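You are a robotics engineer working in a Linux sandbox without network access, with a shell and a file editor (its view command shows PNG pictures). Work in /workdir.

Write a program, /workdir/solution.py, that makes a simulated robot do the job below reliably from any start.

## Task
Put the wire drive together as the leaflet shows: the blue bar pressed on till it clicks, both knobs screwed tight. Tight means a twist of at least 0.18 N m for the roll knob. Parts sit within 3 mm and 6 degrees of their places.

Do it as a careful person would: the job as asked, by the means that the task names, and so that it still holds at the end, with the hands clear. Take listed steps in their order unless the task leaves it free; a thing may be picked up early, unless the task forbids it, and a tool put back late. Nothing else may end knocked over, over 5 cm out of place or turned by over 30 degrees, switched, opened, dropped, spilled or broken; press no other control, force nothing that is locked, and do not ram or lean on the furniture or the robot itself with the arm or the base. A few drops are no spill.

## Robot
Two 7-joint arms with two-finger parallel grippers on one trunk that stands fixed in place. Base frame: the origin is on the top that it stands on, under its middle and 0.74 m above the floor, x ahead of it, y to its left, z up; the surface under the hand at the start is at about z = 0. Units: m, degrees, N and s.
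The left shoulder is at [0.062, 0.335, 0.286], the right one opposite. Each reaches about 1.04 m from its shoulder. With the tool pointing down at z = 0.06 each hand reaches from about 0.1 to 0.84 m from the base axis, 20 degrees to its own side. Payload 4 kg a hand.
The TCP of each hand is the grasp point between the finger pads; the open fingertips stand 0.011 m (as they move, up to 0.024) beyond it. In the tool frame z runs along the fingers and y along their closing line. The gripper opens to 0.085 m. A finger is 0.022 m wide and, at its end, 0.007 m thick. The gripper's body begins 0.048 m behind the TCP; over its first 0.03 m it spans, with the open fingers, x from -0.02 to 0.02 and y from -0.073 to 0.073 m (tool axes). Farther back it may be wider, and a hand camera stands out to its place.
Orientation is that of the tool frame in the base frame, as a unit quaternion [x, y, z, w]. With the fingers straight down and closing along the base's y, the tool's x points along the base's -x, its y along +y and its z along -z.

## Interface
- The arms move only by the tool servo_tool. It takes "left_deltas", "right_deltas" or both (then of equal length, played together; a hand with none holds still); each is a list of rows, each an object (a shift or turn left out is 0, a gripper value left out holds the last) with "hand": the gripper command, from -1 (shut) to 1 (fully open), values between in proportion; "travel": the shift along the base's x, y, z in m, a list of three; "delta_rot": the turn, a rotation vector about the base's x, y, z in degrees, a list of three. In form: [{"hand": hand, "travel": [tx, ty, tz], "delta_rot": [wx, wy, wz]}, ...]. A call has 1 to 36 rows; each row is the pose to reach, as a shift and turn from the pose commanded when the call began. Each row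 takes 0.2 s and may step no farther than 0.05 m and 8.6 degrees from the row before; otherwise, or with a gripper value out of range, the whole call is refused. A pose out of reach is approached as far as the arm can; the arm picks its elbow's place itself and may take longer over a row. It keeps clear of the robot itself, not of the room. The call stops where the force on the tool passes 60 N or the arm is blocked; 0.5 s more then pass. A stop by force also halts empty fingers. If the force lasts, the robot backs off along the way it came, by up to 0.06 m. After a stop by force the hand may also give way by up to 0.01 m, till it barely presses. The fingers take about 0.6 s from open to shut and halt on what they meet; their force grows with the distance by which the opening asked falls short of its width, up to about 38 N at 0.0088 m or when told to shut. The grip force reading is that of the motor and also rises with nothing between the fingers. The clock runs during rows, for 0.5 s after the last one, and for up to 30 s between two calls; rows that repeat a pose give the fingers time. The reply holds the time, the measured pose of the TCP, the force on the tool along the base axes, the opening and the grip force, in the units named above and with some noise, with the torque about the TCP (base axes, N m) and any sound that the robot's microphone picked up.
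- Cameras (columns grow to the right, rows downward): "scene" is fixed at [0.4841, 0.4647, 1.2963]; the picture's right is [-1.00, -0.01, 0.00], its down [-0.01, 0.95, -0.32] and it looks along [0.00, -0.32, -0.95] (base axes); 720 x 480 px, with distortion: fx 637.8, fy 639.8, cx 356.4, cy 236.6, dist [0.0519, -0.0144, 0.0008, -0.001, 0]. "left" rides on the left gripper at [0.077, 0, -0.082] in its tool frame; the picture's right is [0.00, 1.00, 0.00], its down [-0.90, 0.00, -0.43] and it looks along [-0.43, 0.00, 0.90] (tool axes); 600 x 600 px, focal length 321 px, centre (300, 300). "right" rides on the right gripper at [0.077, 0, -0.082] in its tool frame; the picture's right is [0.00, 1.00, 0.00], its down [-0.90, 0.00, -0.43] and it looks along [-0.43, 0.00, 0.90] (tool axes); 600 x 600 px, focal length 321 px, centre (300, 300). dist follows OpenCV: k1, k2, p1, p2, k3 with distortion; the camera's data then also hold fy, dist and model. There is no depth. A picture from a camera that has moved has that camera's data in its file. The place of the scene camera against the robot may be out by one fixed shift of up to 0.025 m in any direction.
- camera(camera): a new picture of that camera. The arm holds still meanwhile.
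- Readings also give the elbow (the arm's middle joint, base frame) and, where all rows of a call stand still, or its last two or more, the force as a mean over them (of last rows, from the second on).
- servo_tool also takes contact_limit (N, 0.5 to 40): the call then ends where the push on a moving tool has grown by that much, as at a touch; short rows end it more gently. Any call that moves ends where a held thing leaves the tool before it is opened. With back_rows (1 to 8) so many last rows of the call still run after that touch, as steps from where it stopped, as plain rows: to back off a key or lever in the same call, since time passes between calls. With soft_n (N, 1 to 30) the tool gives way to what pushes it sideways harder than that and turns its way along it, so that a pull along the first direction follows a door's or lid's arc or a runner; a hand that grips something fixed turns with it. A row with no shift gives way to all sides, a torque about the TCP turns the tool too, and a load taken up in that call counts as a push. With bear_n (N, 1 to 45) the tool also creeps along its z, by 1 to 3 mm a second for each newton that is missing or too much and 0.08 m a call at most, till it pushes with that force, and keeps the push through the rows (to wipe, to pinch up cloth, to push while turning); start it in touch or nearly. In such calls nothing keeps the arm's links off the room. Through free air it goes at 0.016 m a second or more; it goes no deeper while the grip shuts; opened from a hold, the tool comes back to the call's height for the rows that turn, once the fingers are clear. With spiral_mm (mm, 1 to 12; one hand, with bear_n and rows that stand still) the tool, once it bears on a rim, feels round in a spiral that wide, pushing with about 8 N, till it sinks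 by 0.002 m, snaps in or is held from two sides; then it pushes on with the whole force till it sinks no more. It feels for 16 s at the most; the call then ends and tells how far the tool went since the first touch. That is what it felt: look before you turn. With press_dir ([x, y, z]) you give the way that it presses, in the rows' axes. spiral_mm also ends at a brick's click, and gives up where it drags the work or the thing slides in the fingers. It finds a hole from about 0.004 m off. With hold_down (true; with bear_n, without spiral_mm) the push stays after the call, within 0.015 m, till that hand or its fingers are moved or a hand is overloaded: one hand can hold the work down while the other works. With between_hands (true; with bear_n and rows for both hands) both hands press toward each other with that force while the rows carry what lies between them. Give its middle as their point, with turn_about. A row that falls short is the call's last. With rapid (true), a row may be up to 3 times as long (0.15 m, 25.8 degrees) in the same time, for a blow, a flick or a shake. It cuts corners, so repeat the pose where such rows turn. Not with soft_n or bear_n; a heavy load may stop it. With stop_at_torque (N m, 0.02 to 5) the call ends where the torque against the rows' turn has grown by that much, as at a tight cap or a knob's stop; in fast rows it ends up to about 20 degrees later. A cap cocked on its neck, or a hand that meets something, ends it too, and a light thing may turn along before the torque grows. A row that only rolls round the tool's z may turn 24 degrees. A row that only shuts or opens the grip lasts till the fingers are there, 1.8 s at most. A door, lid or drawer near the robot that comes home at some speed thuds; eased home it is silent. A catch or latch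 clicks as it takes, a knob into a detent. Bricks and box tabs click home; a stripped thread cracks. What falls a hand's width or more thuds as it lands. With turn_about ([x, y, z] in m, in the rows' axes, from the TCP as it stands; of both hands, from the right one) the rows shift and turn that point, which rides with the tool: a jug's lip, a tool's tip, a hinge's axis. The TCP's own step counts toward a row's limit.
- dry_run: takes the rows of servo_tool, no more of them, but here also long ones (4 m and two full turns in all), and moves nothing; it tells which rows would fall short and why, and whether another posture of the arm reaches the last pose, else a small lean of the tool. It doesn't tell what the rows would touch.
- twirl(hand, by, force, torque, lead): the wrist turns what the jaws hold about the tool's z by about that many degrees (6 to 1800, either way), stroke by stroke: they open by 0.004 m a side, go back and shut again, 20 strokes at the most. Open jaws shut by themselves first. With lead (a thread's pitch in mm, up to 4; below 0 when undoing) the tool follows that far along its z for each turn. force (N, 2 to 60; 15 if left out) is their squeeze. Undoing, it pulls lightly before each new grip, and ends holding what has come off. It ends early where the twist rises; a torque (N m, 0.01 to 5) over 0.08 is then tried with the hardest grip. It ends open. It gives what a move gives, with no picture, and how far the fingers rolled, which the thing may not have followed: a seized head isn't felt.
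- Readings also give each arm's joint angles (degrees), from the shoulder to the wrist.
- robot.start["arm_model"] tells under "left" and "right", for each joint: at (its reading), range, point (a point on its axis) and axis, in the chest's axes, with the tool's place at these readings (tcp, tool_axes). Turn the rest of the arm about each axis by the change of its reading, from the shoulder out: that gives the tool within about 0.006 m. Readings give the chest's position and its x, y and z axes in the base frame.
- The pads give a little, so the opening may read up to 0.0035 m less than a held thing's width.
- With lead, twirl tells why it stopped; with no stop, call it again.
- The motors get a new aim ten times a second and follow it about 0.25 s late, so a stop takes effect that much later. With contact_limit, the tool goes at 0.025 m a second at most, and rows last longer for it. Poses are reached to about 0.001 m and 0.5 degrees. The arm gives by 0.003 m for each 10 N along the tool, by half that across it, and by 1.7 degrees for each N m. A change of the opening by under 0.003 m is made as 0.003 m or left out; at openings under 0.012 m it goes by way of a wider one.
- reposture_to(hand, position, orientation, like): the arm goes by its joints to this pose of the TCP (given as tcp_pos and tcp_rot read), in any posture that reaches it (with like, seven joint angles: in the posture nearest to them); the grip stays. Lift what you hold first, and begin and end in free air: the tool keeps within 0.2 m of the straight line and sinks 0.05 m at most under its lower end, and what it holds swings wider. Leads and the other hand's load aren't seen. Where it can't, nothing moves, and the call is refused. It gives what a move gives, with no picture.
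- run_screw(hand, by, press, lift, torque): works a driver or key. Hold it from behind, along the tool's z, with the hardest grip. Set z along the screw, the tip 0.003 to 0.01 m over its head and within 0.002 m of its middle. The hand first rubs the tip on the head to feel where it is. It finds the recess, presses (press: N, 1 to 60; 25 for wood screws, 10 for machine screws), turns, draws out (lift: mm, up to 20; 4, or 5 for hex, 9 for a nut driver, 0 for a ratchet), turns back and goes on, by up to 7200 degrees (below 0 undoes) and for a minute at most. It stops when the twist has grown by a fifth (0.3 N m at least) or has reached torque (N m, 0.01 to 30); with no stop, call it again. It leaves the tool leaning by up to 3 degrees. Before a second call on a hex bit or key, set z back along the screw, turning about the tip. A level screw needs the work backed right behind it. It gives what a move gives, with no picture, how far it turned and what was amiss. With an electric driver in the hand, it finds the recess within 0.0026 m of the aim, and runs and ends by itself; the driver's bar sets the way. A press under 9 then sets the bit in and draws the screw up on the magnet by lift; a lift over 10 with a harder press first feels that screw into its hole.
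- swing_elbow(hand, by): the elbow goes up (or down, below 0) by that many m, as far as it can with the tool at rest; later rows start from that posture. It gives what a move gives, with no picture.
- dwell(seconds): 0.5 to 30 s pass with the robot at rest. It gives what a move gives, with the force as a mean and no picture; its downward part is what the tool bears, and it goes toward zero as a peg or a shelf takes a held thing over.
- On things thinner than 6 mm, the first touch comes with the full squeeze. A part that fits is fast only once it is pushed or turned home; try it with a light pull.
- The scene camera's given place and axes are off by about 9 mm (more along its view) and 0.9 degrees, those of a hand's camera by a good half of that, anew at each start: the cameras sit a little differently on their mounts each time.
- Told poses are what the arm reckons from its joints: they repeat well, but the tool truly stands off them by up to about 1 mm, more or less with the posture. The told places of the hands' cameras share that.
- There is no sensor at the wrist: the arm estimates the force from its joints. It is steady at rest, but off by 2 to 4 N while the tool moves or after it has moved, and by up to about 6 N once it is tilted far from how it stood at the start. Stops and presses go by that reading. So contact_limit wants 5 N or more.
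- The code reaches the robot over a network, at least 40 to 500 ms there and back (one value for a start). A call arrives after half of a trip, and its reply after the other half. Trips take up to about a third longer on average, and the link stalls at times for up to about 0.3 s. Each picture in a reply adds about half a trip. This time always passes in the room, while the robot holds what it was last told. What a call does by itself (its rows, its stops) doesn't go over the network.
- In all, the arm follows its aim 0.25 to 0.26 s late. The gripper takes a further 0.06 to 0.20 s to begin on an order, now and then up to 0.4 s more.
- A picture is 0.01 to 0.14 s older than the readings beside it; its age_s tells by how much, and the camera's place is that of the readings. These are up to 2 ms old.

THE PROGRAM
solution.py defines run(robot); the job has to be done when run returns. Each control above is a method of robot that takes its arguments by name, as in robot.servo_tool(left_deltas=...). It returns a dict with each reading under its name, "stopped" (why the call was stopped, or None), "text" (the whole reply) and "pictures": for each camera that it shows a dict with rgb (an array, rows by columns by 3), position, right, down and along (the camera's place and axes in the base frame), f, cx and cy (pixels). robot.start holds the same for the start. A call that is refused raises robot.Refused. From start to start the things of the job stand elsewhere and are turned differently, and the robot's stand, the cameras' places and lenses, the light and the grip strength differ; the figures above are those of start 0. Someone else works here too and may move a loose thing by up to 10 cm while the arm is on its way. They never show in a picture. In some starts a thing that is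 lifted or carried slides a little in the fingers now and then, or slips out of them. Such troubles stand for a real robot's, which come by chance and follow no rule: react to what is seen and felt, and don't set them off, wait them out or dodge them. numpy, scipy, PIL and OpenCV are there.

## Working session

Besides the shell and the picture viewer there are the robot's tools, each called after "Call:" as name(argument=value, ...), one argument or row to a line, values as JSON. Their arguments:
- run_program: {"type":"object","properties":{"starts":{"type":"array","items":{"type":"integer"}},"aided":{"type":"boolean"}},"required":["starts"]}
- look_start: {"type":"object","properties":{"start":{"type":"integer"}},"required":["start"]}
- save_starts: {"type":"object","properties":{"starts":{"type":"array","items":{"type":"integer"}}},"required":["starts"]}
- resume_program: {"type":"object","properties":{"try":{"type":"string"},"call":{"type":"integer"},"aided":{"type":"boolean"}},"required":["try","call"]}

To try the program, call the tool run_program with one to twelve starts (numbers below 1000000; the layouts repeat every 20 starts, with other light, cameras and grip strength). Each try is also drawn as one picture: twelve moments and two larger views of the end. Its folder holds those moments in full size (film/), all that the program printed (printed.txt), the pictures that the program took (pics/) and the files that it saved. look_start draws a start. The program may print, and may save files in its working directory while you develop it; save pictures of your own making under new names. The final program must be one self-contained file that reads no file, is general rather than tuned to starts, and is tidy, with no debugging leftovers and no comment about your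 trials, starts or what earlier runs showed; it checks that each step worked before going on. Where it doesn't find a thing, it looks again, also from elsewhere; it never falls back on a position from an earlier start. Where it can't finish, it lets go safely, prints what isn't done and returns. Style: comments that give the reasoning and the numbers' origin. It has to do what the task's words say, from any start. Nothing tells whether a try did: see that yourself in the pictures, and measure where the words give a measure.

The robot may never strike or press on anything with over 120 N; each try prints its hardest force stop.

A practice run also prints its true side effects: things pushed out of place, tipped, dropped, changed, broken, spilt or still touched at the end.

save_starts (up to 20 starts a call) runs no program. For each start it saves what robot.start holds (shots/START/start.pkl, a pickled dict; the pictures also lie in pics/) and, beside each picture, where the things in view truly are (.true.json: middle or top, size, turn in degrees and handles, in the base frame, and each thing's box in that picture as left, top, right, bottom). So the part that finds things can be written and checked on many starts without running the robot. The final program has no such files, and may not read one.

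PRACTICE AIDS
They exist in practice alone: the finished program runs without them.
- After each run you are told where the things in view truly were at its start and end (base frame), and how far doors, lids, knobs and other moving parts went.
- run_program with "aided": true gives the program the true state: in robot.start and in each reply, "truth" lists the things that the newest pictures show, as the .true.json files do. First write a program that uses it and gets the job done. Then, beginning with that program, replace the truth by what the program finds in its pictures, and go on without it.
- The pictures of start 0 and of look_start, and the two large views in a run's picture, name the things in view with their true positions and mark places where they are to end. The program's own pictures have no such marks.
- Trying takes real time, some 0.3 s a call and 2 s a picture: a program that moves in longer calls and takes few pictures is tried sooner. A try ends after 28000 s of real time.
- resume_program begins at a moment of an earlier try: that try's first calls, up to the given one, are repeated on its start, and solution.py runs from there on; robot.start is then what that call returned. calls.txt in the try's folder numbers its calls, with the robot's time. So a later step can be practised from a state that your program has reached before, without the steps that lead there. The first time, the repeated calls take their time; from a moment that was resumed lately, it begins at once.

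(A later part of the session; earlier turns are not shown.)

```bash
cd /workdir; cat src/b_vision.py
```

```text
# ---------------------------------------------------------------------------- pictures

def filled(outlines, size):
    """A mask of the convex hulls of several sets of pixels."""
    mask = np.zeros(size, np.uint8)
    for outline in outlines:
        cv2.fillConvexPoly(mask, cv2.convexHull(np.round(outline * 16).astype(np.int32)), 1, shift=4)
    return mask


class View:
    """A picture of a hand camera, with the pose and opening of that hand."""

    def __init__(self, picture, arm):
        self.rgb = picture['rgb'].astype(np.float32)
        self.focal = picture['f']
        self.centre = np.array([picture['cx'], picture['cy']]) - 0.5  # pixels count from their middles
        axes = np.array([picture['right'], picture['down'], picture['along']]).T
        self.told = shift(*np.array(picture['position']) * 1000)
        self.told[:3, :3] = Rotation.from_matrix(axes).as_matrix()
        self.arm, self.tool, self.opening = arm, arm.pose, arm.opening

    @property
    def pose(self):
        return self.told @ self.arm.mount

    @property
    def eye(self):
        return self.pose[:3, 3]

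    def hand(self, margin):
        return placed(finger_solids(self.opening) + PALM[:3], self.tool, margin)

    def pixels(self, points):
        """Project points that are given in the camera's frame."""
        return points[..., :2] / np.maximum(points[..., 2:], 1) * self.focal + self.centre

    def project(self, points):
        return self.pixels(apply(inv(self.pose), points))

    def rays(self, pixels):
        flat = (pixels - self.centre) / self.focal
        return unit(np.c_[flat, np.ones(len(flat))] @ self.pose[:3, :3].T)

    def on_level(self, pixels, z):
        """Where the pixels' rays come down to height z; very far off if they never do."""
        rays = self.rays(pixels)
        return self.eye + rays * ((z - self.eye[2]) / np.minimum(rays[:, 2], -1e-3))[:, None]

    def detail_at(self, point):
        return self.focal / norm(point - self.eye, axis=-1)

    def inside(self, pixels, border=0):
        return ((pixels > border) & (pixels < np.array(self.rgb.shape[1::-1]) - 1 - border)).all(-1)

    def sample(self, pixels, image=None):
        """The picture's values at a two-dimensional array of pixels."""
        return cv2.remap(self.rgb if image is None else image, pixels.astype(np.float32), None,
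                         cv2.INTER_LINEAR, borderMode=cv2.BORDER_REPLICATE)

    def silhouette(self, solids):
        return filled([self.project(solid.corners()) for solid in solids], self.rgb.shape[:2])

    def expected_edges(self, shape, in_camera, others):
        """The shape's edge points that nothing hides, with their pixels and normals there."""
        points, along = shape.edges(inv(in_camera)[:3, 3])
        pixels = self.pixels(apply(in_camera, points))
        tangents = unit(self.pixels(apply(in_camera, points + 0.1 * along)) - pixels)
        shown = self.inside(pixels, 8)
        shown &= ~hidden_by(others + self.hand(1.0), apply(self.pose @ in_camera, points), self.eye)
        return points[shown], pixels[shown], (tangents[:, ::-1] * [-1, 1])[shown]

    def find_edges(self, pixels, normals, reach):
        """Offset and strength of the best step in colour within `reach` pixels along each normal."""
        offsets = np.arange(-reach - 2, reach + 2.01, 0.25)
        lines = pixels[:, None] + offsets[:, None] * normals[:, None]
        beside = (normals[:, ::-1] * [-1, 1])[:, None]
        profiles = sum(self.sample(lines + side * beside) for side in (-1, 0, 1)) / 3
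        profiles = cv2.GaussianBlur(profiles, (9, 1), 2.0)
        steps = norm(profiles[:, 10:-6] - profiles[:, 6:-10], axis=2)
        offsets = offsets[8:-8]
        before, here, after = steps[:, :-2], steps[:, 1:-1], steps[:, 2:]
        peaks = np.where((here >= before) & (here > after), here, 0)
        rows = np.arange(len(pixels))
        best = (peaks * np.exp(-(offsets[1:-1] / reach) ** 2)).argmax(1)
        bend = np.minimum((before - 2 * here + after)[rows, best], -1e-6)
        between = np.clip(0.5 * (before - after)[rows, best] / bend, -0.5, 0.5)
        return offsets[1:-1][best] + 0.25 * between, peaks[rows, best]


# ---------------------------------------------------------------------------- fitting shapes

FAINT_EDGE, CLEAR_EDGE = 4.0, 14.0  # grey levels per pixel; the grain stays under the first
Match = namedtuple('Match', 'view points pixels normals weights')


def match_edges(view, shape, in_camera, others, reach):
    points, pixels, normals = view.expected_edges(shape, in_camera, others)
    if len(points) < 8:
        return Match(view, points, pixels, normals, np.zeros(len(points)))
    offsets, strengths = view.find_edges(pixels, normals, reach)
    weights = np.clip((strengths - FAINT_EDGE) / (CLEAR_EDGE - FAINT_EDGE), 0, 1)
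    return Match(view, points, pixels + offsets[:, None] * normals, normals, weights)


def misses(match, in_camera):
    """By how many pixels the shape's edges miss those in the picture."""
    pixels = match.view.pixels(apply(in_camera, match.points))
    return ((pixels - match.pixels) * match.normals).sum(1)


def support(match, in_camera):
    """The share of the expected edge points that the picture bears out."""
    good = (np.abs(misses(match, in_camera)) < 1.0) & (match.weights > 0)
    return good.sum() / max(len(good), 20)


def adjust(matches, in_camera, spread, start=None):
    """The values for which in_camera(values, view) explains the matches best.

    `spread` tells how far each value may be expected to be from zero. Neighbouring edge
    points err together, so each counts as good to a pixel only; stray ones fade out.
    """
    def residuals(values):
        miss = np.concatenate([misses(m, in_camera(values, m.view)) * m.weights for m in matches])
        return np.r_[np.sign(miss) * 0.6 * np.sqrt(np.log1p((miss / 0.6) ** 2)), values / spread]

    start = np.zeros(len(spread)) if start is None else start
    return least_squares(residuals, start, x_scale=np.minimum(spread, 1.0), max_nfev=20).x


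def fit_pose(views, shape, pose, spread, others=(), axes=None, start=None):
    """Refine a pose by small shifts and turns along `axes`; returns it with its support."""
    axes = np.eye(4) if axes is None else axes
    pivot = shift(*pose[:3, 3]) @ shift(*-axes[:3, 3]) @ axes
    spread = np.maximum(spread, 1e-3)

    def in_camera(values, view):
        return inv(view.pose) @ pivot @ nudge(values) @ inv(pivot) @ pose

    values = np.zeros(6) if start is None else start
    for reach in (3.5, 2.5, 1.75):
        matches = [match_edges(view, shape, in_camera(values, view), list(others), reach)
                   for view in views]
        values = adjust(matches, in_camera, spread, values)
    borne_out = np.mean([support(match, in_camera(values, match.view)) for match in matches])
    return views[0].pose @ in_camera(values, views[0]), borne_out


def edge_scores(view, shape, poses, others):
    """For each of many nearby poses, how many of its edge points lie on steps in the picture."""
    middle = poses[len(poses) // 2]
    points, _, normals = view.expected_edges(shape, inv(view.pose) @ middle, others)
    if not len(points):
        return np.zeros(len(poses))
    in_camera = inv(view.pose) @ np.array(poses)
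    pixels = view.pixels(np.einsum('nij,pj->npi', in_camera[:, :3, :3], points) + in_camera[:, None, :3, 3])
    soft = cv2.GaussianBlur(view.rgb, (0, 0), 1.0)
    steps = norm(view.sample(pixels + normals, soft) - view.sample(pixels - normals, soft), axis=2)
    return np.tanh(steps / (2 * CLEAR_EDGE)).sum(1)


def best_pose(views, shape, poses, others=()):
    """The one of many nearby poses whose edges lie best on those in the pictures."""
    return poses[np.argmax(sum(edge_scores(view, shape, poses, list(others)) for view in views))]


# ---------------------------------------------------------------------------- finding things

def find_leaflet(views):
    """The leaflet's pose and a length that surely covers it, or None.

    Its print is the only rich pattern over the table, so features matched between pictures
    of one camera lie mostly on one leaning plane.
    """
    sift, features, points = cv2.SIFT_create(contrastThreshold=0.02), [], [np.zeros((0, 3))]
    for view in views:
        spots, looks = sift.detectAndCompute(view.rgb.mean(2).astype(np.uint8), None)
        if len(spots) > 10:
            features.append((view, view.rays(np.array([spot.pt for spot in spots])), looks))
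    for (one, rays_one, looks_one), (two, rays_two, looks_two) in itertools.combinations(features, 2):
        if one.arm is not two.arm:
            continue
        pairs = np.array([(a.queryIdx, a.trainIdx)
                          for a, b in cv2.BFMatcher().knnMatch(looks_one, looks_two, k=2)
                          if a.distance < 0.8 * b.distance], int).reshape(-1, 2)
        first, second, baseline = rays_one[pairs[:, 0]], rays_two[pairs[:, 1]], two.eye - one.eye
        across = np.cross(first, second)
        depth = (np.cross(baseline, second) * across).sum(1) / ((across ** 2).sum(1) + 1e-9)
        meet = (np.abs(unit(across) @ baseline) < 4) & (norm(across, axis=1) > 0.1)
        points.append((one.eye + depth[:, None] * first)[meet & (depth > 100) & (depth < 900)])
    points = np.vstack(points)
    points = points[(points[:, 2] > 20) & (points[:, 2] < 275)]
    if len(points) < 30:
        return None
    planes = []
    for yaw in range(360):
        local = apply(turn(z=-yaw), points)
        foot = local[:, 1] - local[:, 2] * np.tan(np.radians(LEAFLET_LEAN))
        near = np.abs(foot - foot[:, None]) < 7
        on_plane = near[near.sum(1).argmax()]
        planes.append((on_plane.sum(), yaw, np.median(foot[on_plane]), local[on_plane, 0]))
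    count, yaw, foot, along = max(planes, key=lambda plane: plane[0])
    first, last = np.percentile(along, [3, 97])  # stray matches lie on the plane too
    if count < 30 or not 0.6 < (last - first) / LEAFLET_LENGTH < 1.05:
        return None
    # The print's features lie about 10 mm left of the board's middle.
    return turn(z=yaw) @ shift((first + last) / 2 + 10, foot), 2 * LEAFLET_LENGTH - (last - first)


def trace_leaflet(views, rough):
    """The leaflet's pose from the board's edges, starting up to 40 mm off along it."""
    poses = [rough @ shift(x, y) @ turn(z=yaw) for yaw in (-1, -0.5, 0, 0.5, 1)
             for x in range(-40, 41, 2) for y in range(-12, 13, 2)]
    return best_pose(views, BOARD, poses)


def find_housing(views, leaflet):
    """Likely poses of the housing, best first: a light plate with four dark collars and a dark motor."""
    cell = 3.0
    xs, ys = np.meshgrid(np.arange(0, 900, cell), np.arange(-550, 550, cell))
    level = np.stack([xs, ys, np.full_like(xs, 60)], -1)
    maps = []
    for view in views:
        pixels = view.project(level)
        blocked = hidden_by(leaflet + view.hand(0), level.reshape(-1, 3), view.eye)
        # Glints on the steel are clipped so that they do not outweigh the dark marks.
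        grey = np.minimum(view.sample(pixels, cv2.GaussianBlur(view.rgb.mean(2), (0, 0), 0.8)), 150)
        maps.append((grey, view.inside(pixels) & ~blocked.reshape(xs.shape)))
    ticks = np.arange(-36, 37) * cell
    patch = np.stack([*np.meshgrid(ticks, ticks), np.zeros((len(ticks),) * 2)], -1).reshape(-1, 3)
    yaws, scores = range(0, 360, 10), []
    for yaw in yaws:
        local = apply(turn(z=-yaw), patch)
        motor = block(20, 38, -1, 1, -25, -81).distance(local) < 0
        collars = np.min([collar.distance(local + 60 * UP) for collar in COLLARS], axis=0) < -0.5
        used = motor | (block(120, 82, -1, 1, 0, 1).distance(local) < 0)
        light = ~(motor | collars)
        pattern = unit((light - light[used].mean()) * used).reshape(len(ticks), -1)
        window, total = used.reshape(pattern.shape).astype(np.float32), 0
        for grey, seen in maps:
            sums = cv2.filter2D(grey, -1, window)
            scatter = cv2.filter2D(grey * grey, -1, window) - sums * sums / used.sum()
            likeness = cv2.filter2D(grey, -1, pattern) / np.sqrt(np.abs(scatter) + 100 * used.sum())
            # Uncalibrated cameras disagree by up to 10 mm.
            total = total + cv2.blur(cv2.dilate(np.maximum(likeness * seen, 0) ** 4, None), (5, 5))
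        scores.append(total)
    scores, poses = np.array(scores), []
    for _ in range(3):
        index, row, column = np.unravel_index(scores.argmax(), scores.shape)
        poses.append(shift(xs[row, column], ys[row, column]) @ turn(z=yaws[index]))
        scores[:, np.hypot(xs - xs[row, column], ys - ys[row, column]) < 60] = 0
    return poses


def housing_in(view, guess):
    """The housing's pose as one close picture shows it, starting up to 20 mm and 8 degrees off."""
    steps = np.arange(-20, 21, 2.0)
    pose = best_pose([view], HOUSING, [shift(x, y) @ guess @ turn(z=yaw) for yaw in range(-8, 9, 2)
                                     for x in steps for y in steps])
    return fit_pose([view], HOUSING, pose, (5, 5, 8, 0, 0, 3))


def calibrate(views, sightings):
    """The camera's true seat on the hand and the housing's pose, from several sightings.

    The housing stands on the table, at z = 0. The camera's told place is off by some
    millimetres and half a degree.
    """
    def in_camera(values, view):
        return inv(view.told @ nudge(values)) @ shift(*values[6:8]) @ rough @ turn(z=values[8])

    rough = shift(*sightings[0][:2, 3]) @ turn(z=yaw_of(sightings[0]))
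    spread, values = np.array([8, 8, 8, 1, 1, 1, 20, 20, 5.0]), None
    seen = [inv(view.pose) @ pose for view, pose in zip(views, sightings)]
    for reach in (2.0, 2.5, 1.75):
        matches = [match_edges(view, HOUSING, pose, [], reach) for view, pose in zip(views, seen)]
        values = adjust(matches, in_camera, spread, values)
        seen = [in_camera(values, view) for view in views]
    supports = [support(match, pose) for match, pose in zip(matches, seen)]
    return nudge(values), shift(*values[6:8]) @ rough @ turn(z=values[8]), supports


class Tints:
    """A picture's colours against the table's, which takes out the light's cast and shadows.

    In logarithms of colour ratios the grey and black parts are 0.2 bluer than the beige
    table, brass is 0.5 or more less blue, and the red and blue parts stand out further still.
    """

    def __init__(self, view, fixtures):
        rows, columns = view.rgb.shape[:2]
        coarse = np.stack(np.meshgrid(np.arange(0.5, columns, 2), np.arange(0.5, rows, 2)), -1)
        ground = view.on_level(coarse.reshape(-1, 2), 0)
        free = (norm(ground, axis=1) < 1100) & ~hidden_by(fixtures + view.hand(2.5), ground, view.eye)
        self.free = np.kron(free.reshape(coarse.shape[:2]), np.ones((2, 2))) > 0
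        red, green, blue = np.log(cv2.GaussianBlur(view.rgb, (0, 0), 0.7) + 8).transpose(2, 0, 1)
        light, red, blue = (red + green + blue) / 3, red - green, blue - (red + green) / 2
< truncated lines 301-331 >
... rays = points - view.eye
        return view.eye + rays * (middle[2] - view.eye[2]) / np.minimum(rays[:, 2:], -1)

    cell, radius = 1 / view.detail_at(middle), norm(kind.corners, axis=1).max()
    ticks = np.arange(-2.5 * radius - 4, 2.5 * radius + 4, cell)
    level = middle + np.stack([*np.meshgrid(ticks, ticks), np.zeros((len(ticks),) * 2)], -1)
    pixels = view.project(level)
    votes = view.sample(pixels, votes) * view.inside(pixels)
    start = view.on_level(view.project(middle[None]), rest[2, 3])[0]
    period = 1 if kind.is_round and abs(rest[2, 2]) > 0.9 else 180
    best = (0, None)
    for yaw in range(0, period, 4 if kind is BAR else 10):
        pose = shift(*start[:2]) @ turn(z=yaw) @ rest
        stamp = filled([(cast(solid.corners()) - level[0, 0])[:, :2] / cell
                        for solid in placed(kind.solids, pose)], votes.shape)
        left, top, width, height = cv2.boundingRect(stamp)
        if width:
            stamp = stamp[top:top + height, left:left + width].astype(np.float32)
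            _, gain, _, at = cv2.minMaxLoc(cv2.matchTemplate(votes, stamp, cv2.TM_CCORR))
            if gain > best[0]:
                moved = np.subtract(at, (left, top)) * cell * (view.eye - start)[2] / (view.eye - middle)[2]
                best = (gain, shift(*moved) @ pose)
    return best


def squared_up(view, kind, pose):
    """The pose, a drive roll's being turned to fit its square hole.

    Seen from straight above, all level edges in that hole run along its sides.
    """
    if kind is not DRIVE or abs(pose[2, 2]) < 0.7:
        return pose
    xs, ys = np.meshgrid(*[np.arange(-13, 13.1, 0.5)] * 2)
    top = view.sample(view.project(apply(pose, np.stack([xs, ys, np.full_like(xs, kind.height / 2)], -1))))
    slopes = cv2.Sobel(top, -1, 1, 0, ksize=5) + 1j * cv2.Sobel(top, -1, 0, 1, ksize=5)
    slopes = slopes[np.hypot(xs, ys) < 12]
    return pose @ turn(z=np.angle((np.abs(slopes) * np.exp(4j * np.angle(slopes))).sum(), deg=True) / 4)


def in_sight(view, part, others):
    """The share of a part that lies inside the picture with nothing before it."""
    points = apply(part.pose, part.kind.corners)
    return np.mean(view.inside(view.project(points), 4) & ~hidden_by(others + view.hand(1), points, view.eye))


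def bush_shown(view, tints, pose):
    """How much less red a guide is where this pose has its bush than at its other end."""
    bush = BUSH * [np.sign(apply(inv(pose), view.eye)[0]), 1, 1]
    ring = 2 * circle(8)[:, ::-1]
    here, there = view.sample(view.project(apply(pose, np.array([bush + ring, bush * [1, 1, -1] + ring]))), tints.red)
    return np.mean(there - here)


def bore_shown(view, part, others):
    """The support for a roll's bore alone; from above, nothing else tells a steel roll from a knob."""
    in_camera = inv(view.pose) @ part.pose
    match = match_edges(view, part.kind, in_camera, others, 1.75)
    inner = norm(match.points[:, :2], axis=1) < 11
    return support(Match(view, *(column[inner] for column in match[1:])), in_camera)


def best_outline(clues, kind, rest, middle):
    """Of the poses near a point that rest in one way, the one that runs best along edges."""
    start, steps = clues.view.on_level(clues.view.project(middle[None]), rest[2, 3])[0], range(-16, 17, 2)
    turns = np.array([turn(z=yaw) @ rest for yaw in range(0, 1 if rest[2, 2] > 0.9 else 180, 6)])
    poses = np.vstack([shift(start[0] + x, start[1] + y) @ turns for x in steps for y in steps])
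    return poses[clues.scores(poses, 2.0).argmax()]


def traced_part(view, kind, pose, others):
    """A part that lies on the table within 4 mm of a pose, fitted to the picture's edges, and its support."""
    pose = best_pose([view], kind, [shift(x, y) @ pose for x in range(-4, 5) for y in range(-4, 5)], others)
    pose, borne_out = fit_pose([view], kind, squared_up(view, kind, pose), (2, 2, 0, 0, 0, 6), others)
    part = Part(kind, pose)
    if kind.is_roll and part.is_upright():
        borne_out = min(borne_out, bore_shown(view, part, others) + 0.3)
    shown = in_sight(view, part, others)
    part.trust = borne_out * min(view.detail_at(pose[:3, 3]), 1.5) * shown ** 2
    return part, borne_out * (shown > (0.4 if part.is_upright() else 0.7))


def resting_part(view, tints, kind, blob, middle, others):
    """A part as it lies on the table, upright unless the picture clearly shows otherwise, and its support."""
    def consider(pose, merit, by_edges=False):
        part, borne_out = traced_part(view, kind, pose, others)
        body = (view.silhouette(part.solids()) > 0) & tints.free
        least_support, least_overlap = (0.75, 0.7 * blob.sum()) if by_edges else (0.55, 0.4 * body.sum())
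        if borne_out > least_support and (body & blob).sum() > least_overlap:
            bush = bush_shown(view, tints, part.pose) if kind is GUIDE else 0
            # The bar's ridge shows so faintly that it lowers the support of an upright bar.
            upright = part.is_upright() * (0.2 if kind is BAR else 0.1)
            fits.append((borne_out + merit + upright + 0.5 * bush, part, borne_out))

    detail, fits = view.detail_at(middle), [(-np.inf, None, 0)]
    # A black flank mirrors the table and looks like a deep shadow, so such pixels have no vote.
    votes = blob - (tints.table & ~blob) * np.clip(2 * tints.light + 1.6, 0, 1)
    options = [best_silhouette(view, kind, rest, middle, votes)
               for rest in (kind.rests if detail > 0.6 else kind.rests[:1])]
    most = max(gain for gain, _ in options)
    for gain, pose in options:
        if gain > 0.8 * most:
            consider(pose, gain / most)
    # Where a roll mirrors the table, only its edges show all of it.
    if kind.is_roll and detail > 0.6 and max(fit[2] for fit in fits) < 0.85:
        clues = Clues(view, tints, kind)
        for rest in kind.rests:
            consider(best_outline(clues, kind, rest, middle), 1, by_edges=True)
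    return max(fits, key=lambda fit: fit[0])[1:]


def part_in_blob(view, tints, kind, blob, others):
    """The part that a blob belongs to, or None. Unless its edges leave no doubt, it must have table round it."""
    if blob.sum() < 25:
        return None
    middle = view.on_level(np.argwhere(blob).mean(0)[None, ::-1], kind.height / 2)[0]
    detail = view.detail_at(middle)
    footprint = np.prod(np.ptp(kind.corners, axis=0)[:2]) * detail ** 2
    is_grazing = unit(view.eye - middle)[2] < 0.35
    if detail < 0.4 or is_grazing or not 0.15 * footprint < blob.sum() < 6 * footprint:
        return None
    part, borne_out = resting_part(view, tints, kind, blob, middle, others)
    if part is None or borne_out > 0.8 and part.trust > 0.8:
        return part
    body = view.silhouette(part.solids()) > 0
    ring = (view.silhouette(part.solids(9)) > view.silhouette(part.solids(3))) & tints.free
    around = ring & tints.table & ~blob
    if around.sum() <= 0.5 * ring.sum():
        return None
    darkest, usual = np.percentile(tints.light[body], [15, 50]) - np.median(tints.light[around])
    return None if kind is KNOB and darkest > -0.5 or kind is PRESSURE and usual < -0.55 else part


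def spot_parts(view, tints, fixtures):
    """The loose parts that a picture shows on the table; of two readings of one, the better."""
    readings = []
    for kind in (GUIDE, BAR, DRIVE, PRESSURE, KNOB):  # the least telling looks last
        sure = [solid for part in readings if part.trust > 0.8 * np.clip(view.detail_at(part.pose[:3, 3]), 0.8, 1.5)
                for solid in part.solids(1.5)]
        mask = tints.of(kind) & tints.free & (view.silhouette(sure) == 0)
        mask = cv2.morphologyEx(mask.astype(np.uint8), cv2.MORPH_OPEN, np.ones((2, 2)))
        for contour in cv2.findContours(mask, cv2.RETR_EXTERNAL, cv2.CHAIN_APPROX_NONE)[0]:
            blob = cv2.drawContours(np.zeros_like(mask), [contour], 0, 1, cv2.FILLED) > 0
            for _ in range(2):  # two of a kind may touch
                part = part_in_blob(view, tints, kind, blob, fixtures + sure)
                if part is None:
                    break
                blob &= view.silhouette(part.solids(1.5)) == 0
                readings.append(part)
    parts = []
    for part in sorted(readings, key=lambda part: -part.trust):
        if not any(part.overlaps(other) for other in parts):
            parts.append(part)
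    return parts


class Clues:
    """What one picture says about very many poses of a part at once."""

    def __init__(self, view, tints, kind, where=True):
        self.view, self.core = view, kind.core.astype(np.float32)
        self.tint = cv2.GaussianBlur((tints.of(kind) & where).astype(np.float32), (0, 0), 2)
        soft = cv2.GaussianBlur(view.rgb, (0, 0), 1.0)
        # Squaring doubles a slope's angle, so that it does not matter which side is the lighter.
        squares = (((cv2.Sobel(soft, -1, 1, 0) + 1j * cv2.Sobel(soft, -1, 0, 1)) / 8) ** 2).sum(2)
        squares *= where / (np.abs(squares) + FAINT_EDGE ** 2)
        self.edges = np.dstack([squares.real, squares.imag]).astype(np.float32)
        rims = np.hstack([[apply(solid.pose, solid.rims()[0]), *solid.rims()[1:]] for solid in kind.solids])
        self.rims = rims[:, ::len(rims[0]) // 48].astype(np.float32)

    def scores(self, poses, blur):
        """How well each pose's rims run along edges, and its core has the part's colour."""
        view, poses = self.view, (inv(self.view.pose) @ poses).astype(np.float32)
        axes, origins = poses[:, :3, :3].transpose(0, 2, 1), poses[:, None, :3, 3]
        points, along, first, second = self.rims
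        sights = -origins @ poses[:, :3, :3] - points
        shown = ((sights * first).sum(2) > 0) | ((sights * second).sum(2) > 0)
        points, along = points @ axes + origins, along @ axes
        dx, dy = np.moveaxis(along[..., :2] - points[..., :2] * along[..., 2:] / points[..., 2:], 2, 0)
        edges = view.sample(view.pixels(points), cv2.GaussianBlur(self.edges, (0, 0), blur))
        agreement = (edges[..., 0] * (dy * dy - dx * dx) - edges[..., 1] * 2 * dx * dy) / (dx * dx + dy * dy + 1e-3)
        tinted = view.sample(view.pixels(self.core @ axes + origins), self.tint)
        return (agreement * shown).mean(1) + 0.3 * tinted.mean(1)


def varied(poses, shifts, turns):
    poses = poses.copy()
    poses[:, :3, :3] = turns.as_matrix() @ poses[:, :3, :3]
    poses[:, :3, 3] += shifts
    return poses


def changes(before, view):
    """Where a picture of the housing differs from an earlier one that was taken in the same pose."""
    pixels = np.moveaxis(np.indices(view.rgb.shape[:2])[::-1], 0, -1)
    old = before.sample(before.project(view.on_level(pixels.reshape(-1, 2), 60).reshape(*pixels.shape[:2], 3)))
    old, new = (np.log(cv2.GaussianBlur(rgb, (0, 0), 1.0) + 20) for rgb in (old, view.rgb))
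    new -= np.median(new - old)
    # The pose repeats to a millimetre, two pixels; the grain stays under 8 per cent.
    excess = np.maximum(cv2.erode(old, np.ones((5, 5))) - new, new - cv2.dilate(old, np.ones((5, 5))))
    differs = cv2.morphologyEx((excess.max(2) > 0.08).astype(np.uint8), cv2.MORPH_OPEN, np.ones((2, 2)))
    return cv2.erode(cv2.dilate(differs, np.ones((31, 31))), np.ones((17, 17))) > 0


def perched_part(pairs, kind, housing, known, fixtures):
    """A part that has come to lie anyhow on or against the housing, or None.

    `pairs` holds pictures from before and after. Random poses where they differ are scored, and
    the best of them in each place are varied ever less.
    """
    random, views = np.random.default_rng(), [view for _, view in pairs]
    clues = [Clues(view, Tints(view, fixtures), kind, changes(before, view)) for before, view in pairs]
    radius, cell, corner, size = norm(kind.corners, axis=1).max(), 3, np.array([-150, -180, -5]), (100, 100, 48)
    spots = apply(housing, corner + cell * np.indices(size).reshape(3, -1).T)
    room = room_from(known, spots)
    is_free = (room > -1.5) & (spots[:, 2] > 0)

    def sees(view, points):
        return view.inside(view.project(points)) & ~hidden_by(known + view.hand(0), points, view.eye)

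    # For each cell, the share of the pictures that show the part's colour there, of those that can.
    tints = np.array([clue.view.sample(clue.view.project(spots.reshape(size[0], -1, 3)), clue.tint).ravel()
                      for clue in clues])
    tinted, likely = np.zeros(len(spots)), is_free & (tints.sum(0) > 0.9)
    seen = np.array([sees(view, spots[likely]) for view in views])
    tinted[likely] = (tints[:, likely] * seen).sum(0) / np.maximum(seen.sum(0), 2.5)
    spots = spots[(room < min(radius, 25)) & (spots[:, 2] > 4) & (tinted > 0.45)]

    def possible(poses, least_tint=0.0):
        cores = (inv(housing) @ poses)[:, :3] @ np.c_[kind.core, np.ones(len(kind.core))].T
        cells = np.round((cores - corner[:, None]) / cell).astype(int).swapaxes(0, 1)
        cells = np.ravel_multi_index(cells, size, mode='clip')
        return poses[is_free[cells].all(1) & (tinted[cells].mean(1) >= least_tint)]

    def best_of_places(poses, blur, each):
        """The best poses first, with no more than `each` that lie in one place and face one way."""
        scores = [sum(clue.scores(poses[first:first + 5000], blur) for clue in clues)
                  for first in range(0, len(poses), 5000)]
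        poses, counts = poses[np.argsort(-np.concatenate([[], *scores]))], Counter()
        facing = np.round(0.8 * poses[:, :3, 2]) * (not kind.is_roll)
        places = map(tuple, np.c_[poses[:, :3, 3] // radius, facing].tolist())
        return poses[[counts.update([place]) or counts[place] <= each for place in places]]

    poses, count = np.zeros((0, 4, 4)), 40000
    for _ in range(30):  # few poses of the long bar fit in between the other things
        if len(poses) < min(30 * len(spots), 100000):
            drawn = varied(np.tile(np.eye(4), (count, 1, 1)), random.choice(spots, count), Rotation.random(count, random))
            poses = np.vstack([poses, possible(drawn, 0.4)])
    if not len(poses):
        return None
    poses = best_of_places(poses, 2.5, 40)[:3000]
    for spread in np.geomspace(3, 0.5, 8):
        shifts, turns = random.normal(0, spread, (2, 10 * len(poses), 3))
        children = varied(np.repeat(poses, 10, axis=0), shifts, Rotation.from_rotvec(turns / radius))
        poses = best_of_places(np.vstack([poses, possible(children)]), max(0.7 * spread, 1), 30)[:2000]
    parts = []
    for pose in best_of_places(poses, 1, 1)[:20]:
        shown = [view for view in views if sees(view, apply(pose, kind.core)).mean() > 0.55]
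        if len(shown) > 1:
            pose, borne_out = fit_pose(shown, kind, squared_up(shown[0], kind, pose), (2, 2, 2, 6, 6, 6), known)
            if borne_out > 0.68 and len(possible(pose[None], 0.3)):
                parts.append(Part(kind, pose, borne_out * min(len(shown), 4), is_perched=True))
    return max(parts, key=lambda part: part.trust, default=None)
```

```bash
cd /workdir; sed -n 296,335p src/b_vision.py; cat src/c_arm.py
```

```text
        ground = view.on_level(coarse.reshape(-1, 2), 0)
        free = (norm(ground, axis=1) < 1100) & ~hidden_by(fixtures + view.hand(2.5), ground, view.eye)
        self.free = np.kron(free.reshape(coarse.shape[:2]), np.ones((2, 2))) > 0
        red, green, blue = np.log(cv2.GaussianBlur(view.rgb, (0, 0), 0.7) + 8).transpose(2, 0, 1)
        light, red, blue = (red + green + blue) / 3, red - green, blue - (red + green) / 2
        # Floor and walls are bluer than the table, so its tint is found in the yellower pixels.
        usual = np.percentile(blue[self.free], 25) if self.free.any() else 0
        plain = self.free & (np.abs(blue - usual) < 0.09)
        self.light, self.red, self.blue = (self.against(channel, plain) for channel in (light, red, blue))
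        # A glint bleaches a roll's face to any tint, but makes it lighter than the unshaded table.
        self.glint = self.against(light, plain & (self.light > -0.05) & (self.light < 0.3)) > 0.14
        self.table = (self.free & (np.abs(self.blue) < 0.09) & (np.abs(self.red) < 0.15)
                      & (self.light > -1) & ~self.glint)

    @staticmethod
    def against(channel, mask):
        """A channel less its mean over the mask's pixels near by."""
        weights, overall = mask.astype(np.float32), float((channel * mask).sum() / max(mask.sum(), 1))
        total, weight = (cv2.blur(image, (121, 121)) for image in (channel * weights, weights))
        return channel - (total + 1e-3 * overall) / (weight + 1e-3)

    def of(self, kind):
        """The pixels that may belong to such a part."""
        grey = ((self.blue > 0.09) | (self.red < -0.15)) & (self.blue < 0.5) & (self.red < 0.3)
        brass = (self.blue < -0.25) & (self.red < 0.45)
        return {GUIDE: (self.red > 0.33) & (self.red > -self.blue), BAR: self.blue > 0.45, DRIVE: brass | self.glint,
                KNOB: (grey & (self.light < 0)) | (self.light < -1), PRESSURE: grey | self.glint}[kind]


def best_silhouette(view, kind, rest, middle, votes):
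    """Of the poses near a point that rest in one way, the one whose silhouette gathers most votes.

    Votes and silhouettes are cast on the point's level, where a shift hardly changes their shape.
    """
    def cast(points):
        rays = points - view.eye
        return view.eye + rays * (middle[2] - view.eye[2]) / np.minimum(rays[:, 2:], -1)

    cell, radius = 1 / view.detail_at(middle), norm(kind.corners, axis=1).max()
    ticks = np.arange(-2.5 * radius - 4, 2.5 * radius + 4, cell)


# ---------------------------------------------------------------------------- the arms

UPPER_ARM, FOREARM, WRIST_TO_TCP = 421.0, 314.0, 309.5  # from the robot's arm model
MOST_ROLL = 150  # the last joint turns 175 either way; the elbow's own swing takes up the rest


def pose_of(stance):
    """The tool's pose for a stance: its position, its lean about x and y, and its yaw."""
    return shift(*stance[:3]) @ turn(*stance[3:5]) @ turn(z=stance[5]) @ DOWN


def stance_of(pose, near_yaw=0.0):
    lean = unit(np.cross(-UP, pose[:3, 2])) * angle_between(-UP, pose[:3, 2])
    yaw = yaw_of(turn(*-lean) @ pose @ DOWN)
    return np.r_[pose[:3, 3], lean[:2], yaw + 360 * round((near_yaw - yaw) / 360)]


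def going_on(stances, poses):
    """The stances, followed by those of poses that differ by less than half a turn."""
    for pose in poses:
        stances = [*stances, stance_of(pose, stances[-1][5])]
    return stances


def between(stances, step, swing=7.0):
    """Poses along straight legs through the stances, no more than a step and a swing apart."""
    poses = []
    for start, end in zip(stances, stances[1:]):
        way = end - start
        count = int(np.ceil(max(norm(way[:3]) / step, norm(way[3:]) / swing)))
        poses += [pose_of(start + way * (done + 1) / count) for done in range(count)]
    return poses


class Arm:
    def __init__(self, robot, side):
        self.robot, self.side = robot, side
        self.outward = 1 if side == 'left' else -1
        self.shoulder = np.array([60.0, 335.0 * self.outward, 286.0])
        self.mount = np.eye(4)  # from the camera's told place to its true one
        self.clicks = 0  # how many it has heard
        self.read(robot.start)

    def read(self, reply):
        self.reply = reply
        self.pose = shift(*np.array(reply[f'{self.side}_tcp_pos']) * 1000)
        self.pose[:3, :3] = Rotation.from_quat(reply[f'{self.side}_tcp_rot']).as_matrix()
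        self.opening = reply[f'{self.side}_grip_width'] * 1000
        self.bend, self.roll = np.multiply(reply[f'{self.side}_joint angles'][5:], (1, -self.outward))
        self.twist = reply[f'{self.side}_torque'][2]
        self.clicks += len(re.findall('heard:.*(snap|click)', reply.get('text', '')))

    def ask(self, control, **arguments):
        try:
            return getattr(self.robot, control)(**arguments)
        except self.robot.Refused as refusal:
            raise Setback(f'the robot refused: {refusal}') from refusal

    def look(self):
        return View(self.ask('camera', camera=self.side)['pictures'][self.side], self)

    def to_wrist(self, pose):
        return pose[:3, 3] - WRIST_TO_TCP * pose[:3, 2] - self.shoulder

    def heading(self, pose):
        way = self.to_wrist(pose)
        return np.degrees(np.arctan2(way[1], way[0]))

    def roll_at(self, pose):
        """The wrist's roll with the elbow up, 0 with the camera away from the shoulder.

        It is infinite where the arm would be nearly stretched or folded, or its wrist nearly
        straight or at the end of its bend.
        """
        way = self.to_wrist(pose)
        reach, way = norm(way), unit(way)
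        if not 290 < reach < 722:
            return np.inf
        along = (UPPER_ARM ** 2 - FOREARM ** 2 + reach ** 2) / (2 * reach)
        forearm = (reach - along) * way - np.sqrt(UPPER_ARM ** 2 - along ** 2) * unit(UP - way[2] * way)
        if not 14 < angle_between(forearm, pose[:3, 2]) < 112:
            return np.inf
        return np.degrees(np.arctan2(forearm @ pose[:3, 1], forearm @ pose[:3, 0]))

    def reaches(self, *poses):
        return all(abs(self.roll_at(pose)) < MOST_ROLL for pose in poses)

    def stance(self, pose=None):
        """The stance of a pose, or the present one, its yaw counting whole turns as the wrist does."""
        if pose is None:
            pose, roll = self.pose, self.roll
        else:
            roll = self.roll_at(pose)
        return stance_of(pose, self.heading(pose) + 180 + np.clip(roll, -180, 180))

    def rows(self, poses):
        rows, before = [], np.zeros(3)
        for pose in poses:
            # Past half a turn the rotation vector has to grow on, not flip over.
            short = turn_of(pose @ inv(self.pose))
            before = min(short, short - 360 * unit(short), key=lambda way: norm(way - before))
            rows.append({'travel': ((pose - self.pose)[:3, 3] / 1000).tolist(), 'delta_rot': before.tolist()})
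        return {f'{self.side}_deltas': rows}

    def can_follow(self, stances):
        """Ask the robot, which also knows its elbow's place and its own body."""
        poses = between(stances, 400, 80)
        return not poses or 'every row is in reach' in self.ask('dry_run', **self.rows(poses))['text']

    def follow(self, stances, step, **options):
        """Move through the stances; tells whether the last one was reached.

        The arm ignores an error under 1 mm after a long step but not after a short one, so the
        last step is 3 mm long, and it is repeated for the arm to settle.
        """
        way = stances[-1] - stances[-2]
        if step > 3 and norm(way[:3]) > 6:
            stances = [*stances[:-1], stances[-1] - way * 3 / norm(way[:3]), stances[-1]]
        poses = between(stances, step)
        for first in range(0, len(poses), 34):
            some = poses[first:first + 34]
            self.read(self.ask('servo_tool', **self.rows(some + some[-1:] * 2), **options))
            if self.reply['stopped'] or apart(self.pose, some[-1]) > 5:
                return False
        return True

    def move(self, *poses, step=30.0, **options):
        return self.follow(going_on([self.stance()], poses), step, **options)

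    def grip(self, opening):
        if abs(opening - self.opening) > 1.5:
            row = {'hand': float(np.clip(2 * opening / FULLY_OPEN - 1, -1, 1))}
            self.read(self.ask('servo_tool', **{f'{self.side}_deltas': [row, row]}))

    def bear(self, force, **options):
        """Push straight down with a force, standing still for 1.6 s or as long as a spiral takes."""
        rows = self.rows([self.pose] * 8)
        self.read(self.ask('servo_tool', **rows, bear_n=force, press_dir=[0, 0, -1], **options))

    def reposture(self):
        """Bring the elbow up and the wrist's bend down, the tool ending where it is."""
        self.read(self.ask('reposture_to', hand=self.side, position=self.reply[f'{self.side}_tcp_pos'],
                           orientation=self.reply[f'{self.side}_tcp_rot'], like=[0, 15, 0, 75, 0, 90, 0]))

    def twirl(self, **options):
        self.read(self.ask('twirl', hand=self.side, **options))
```

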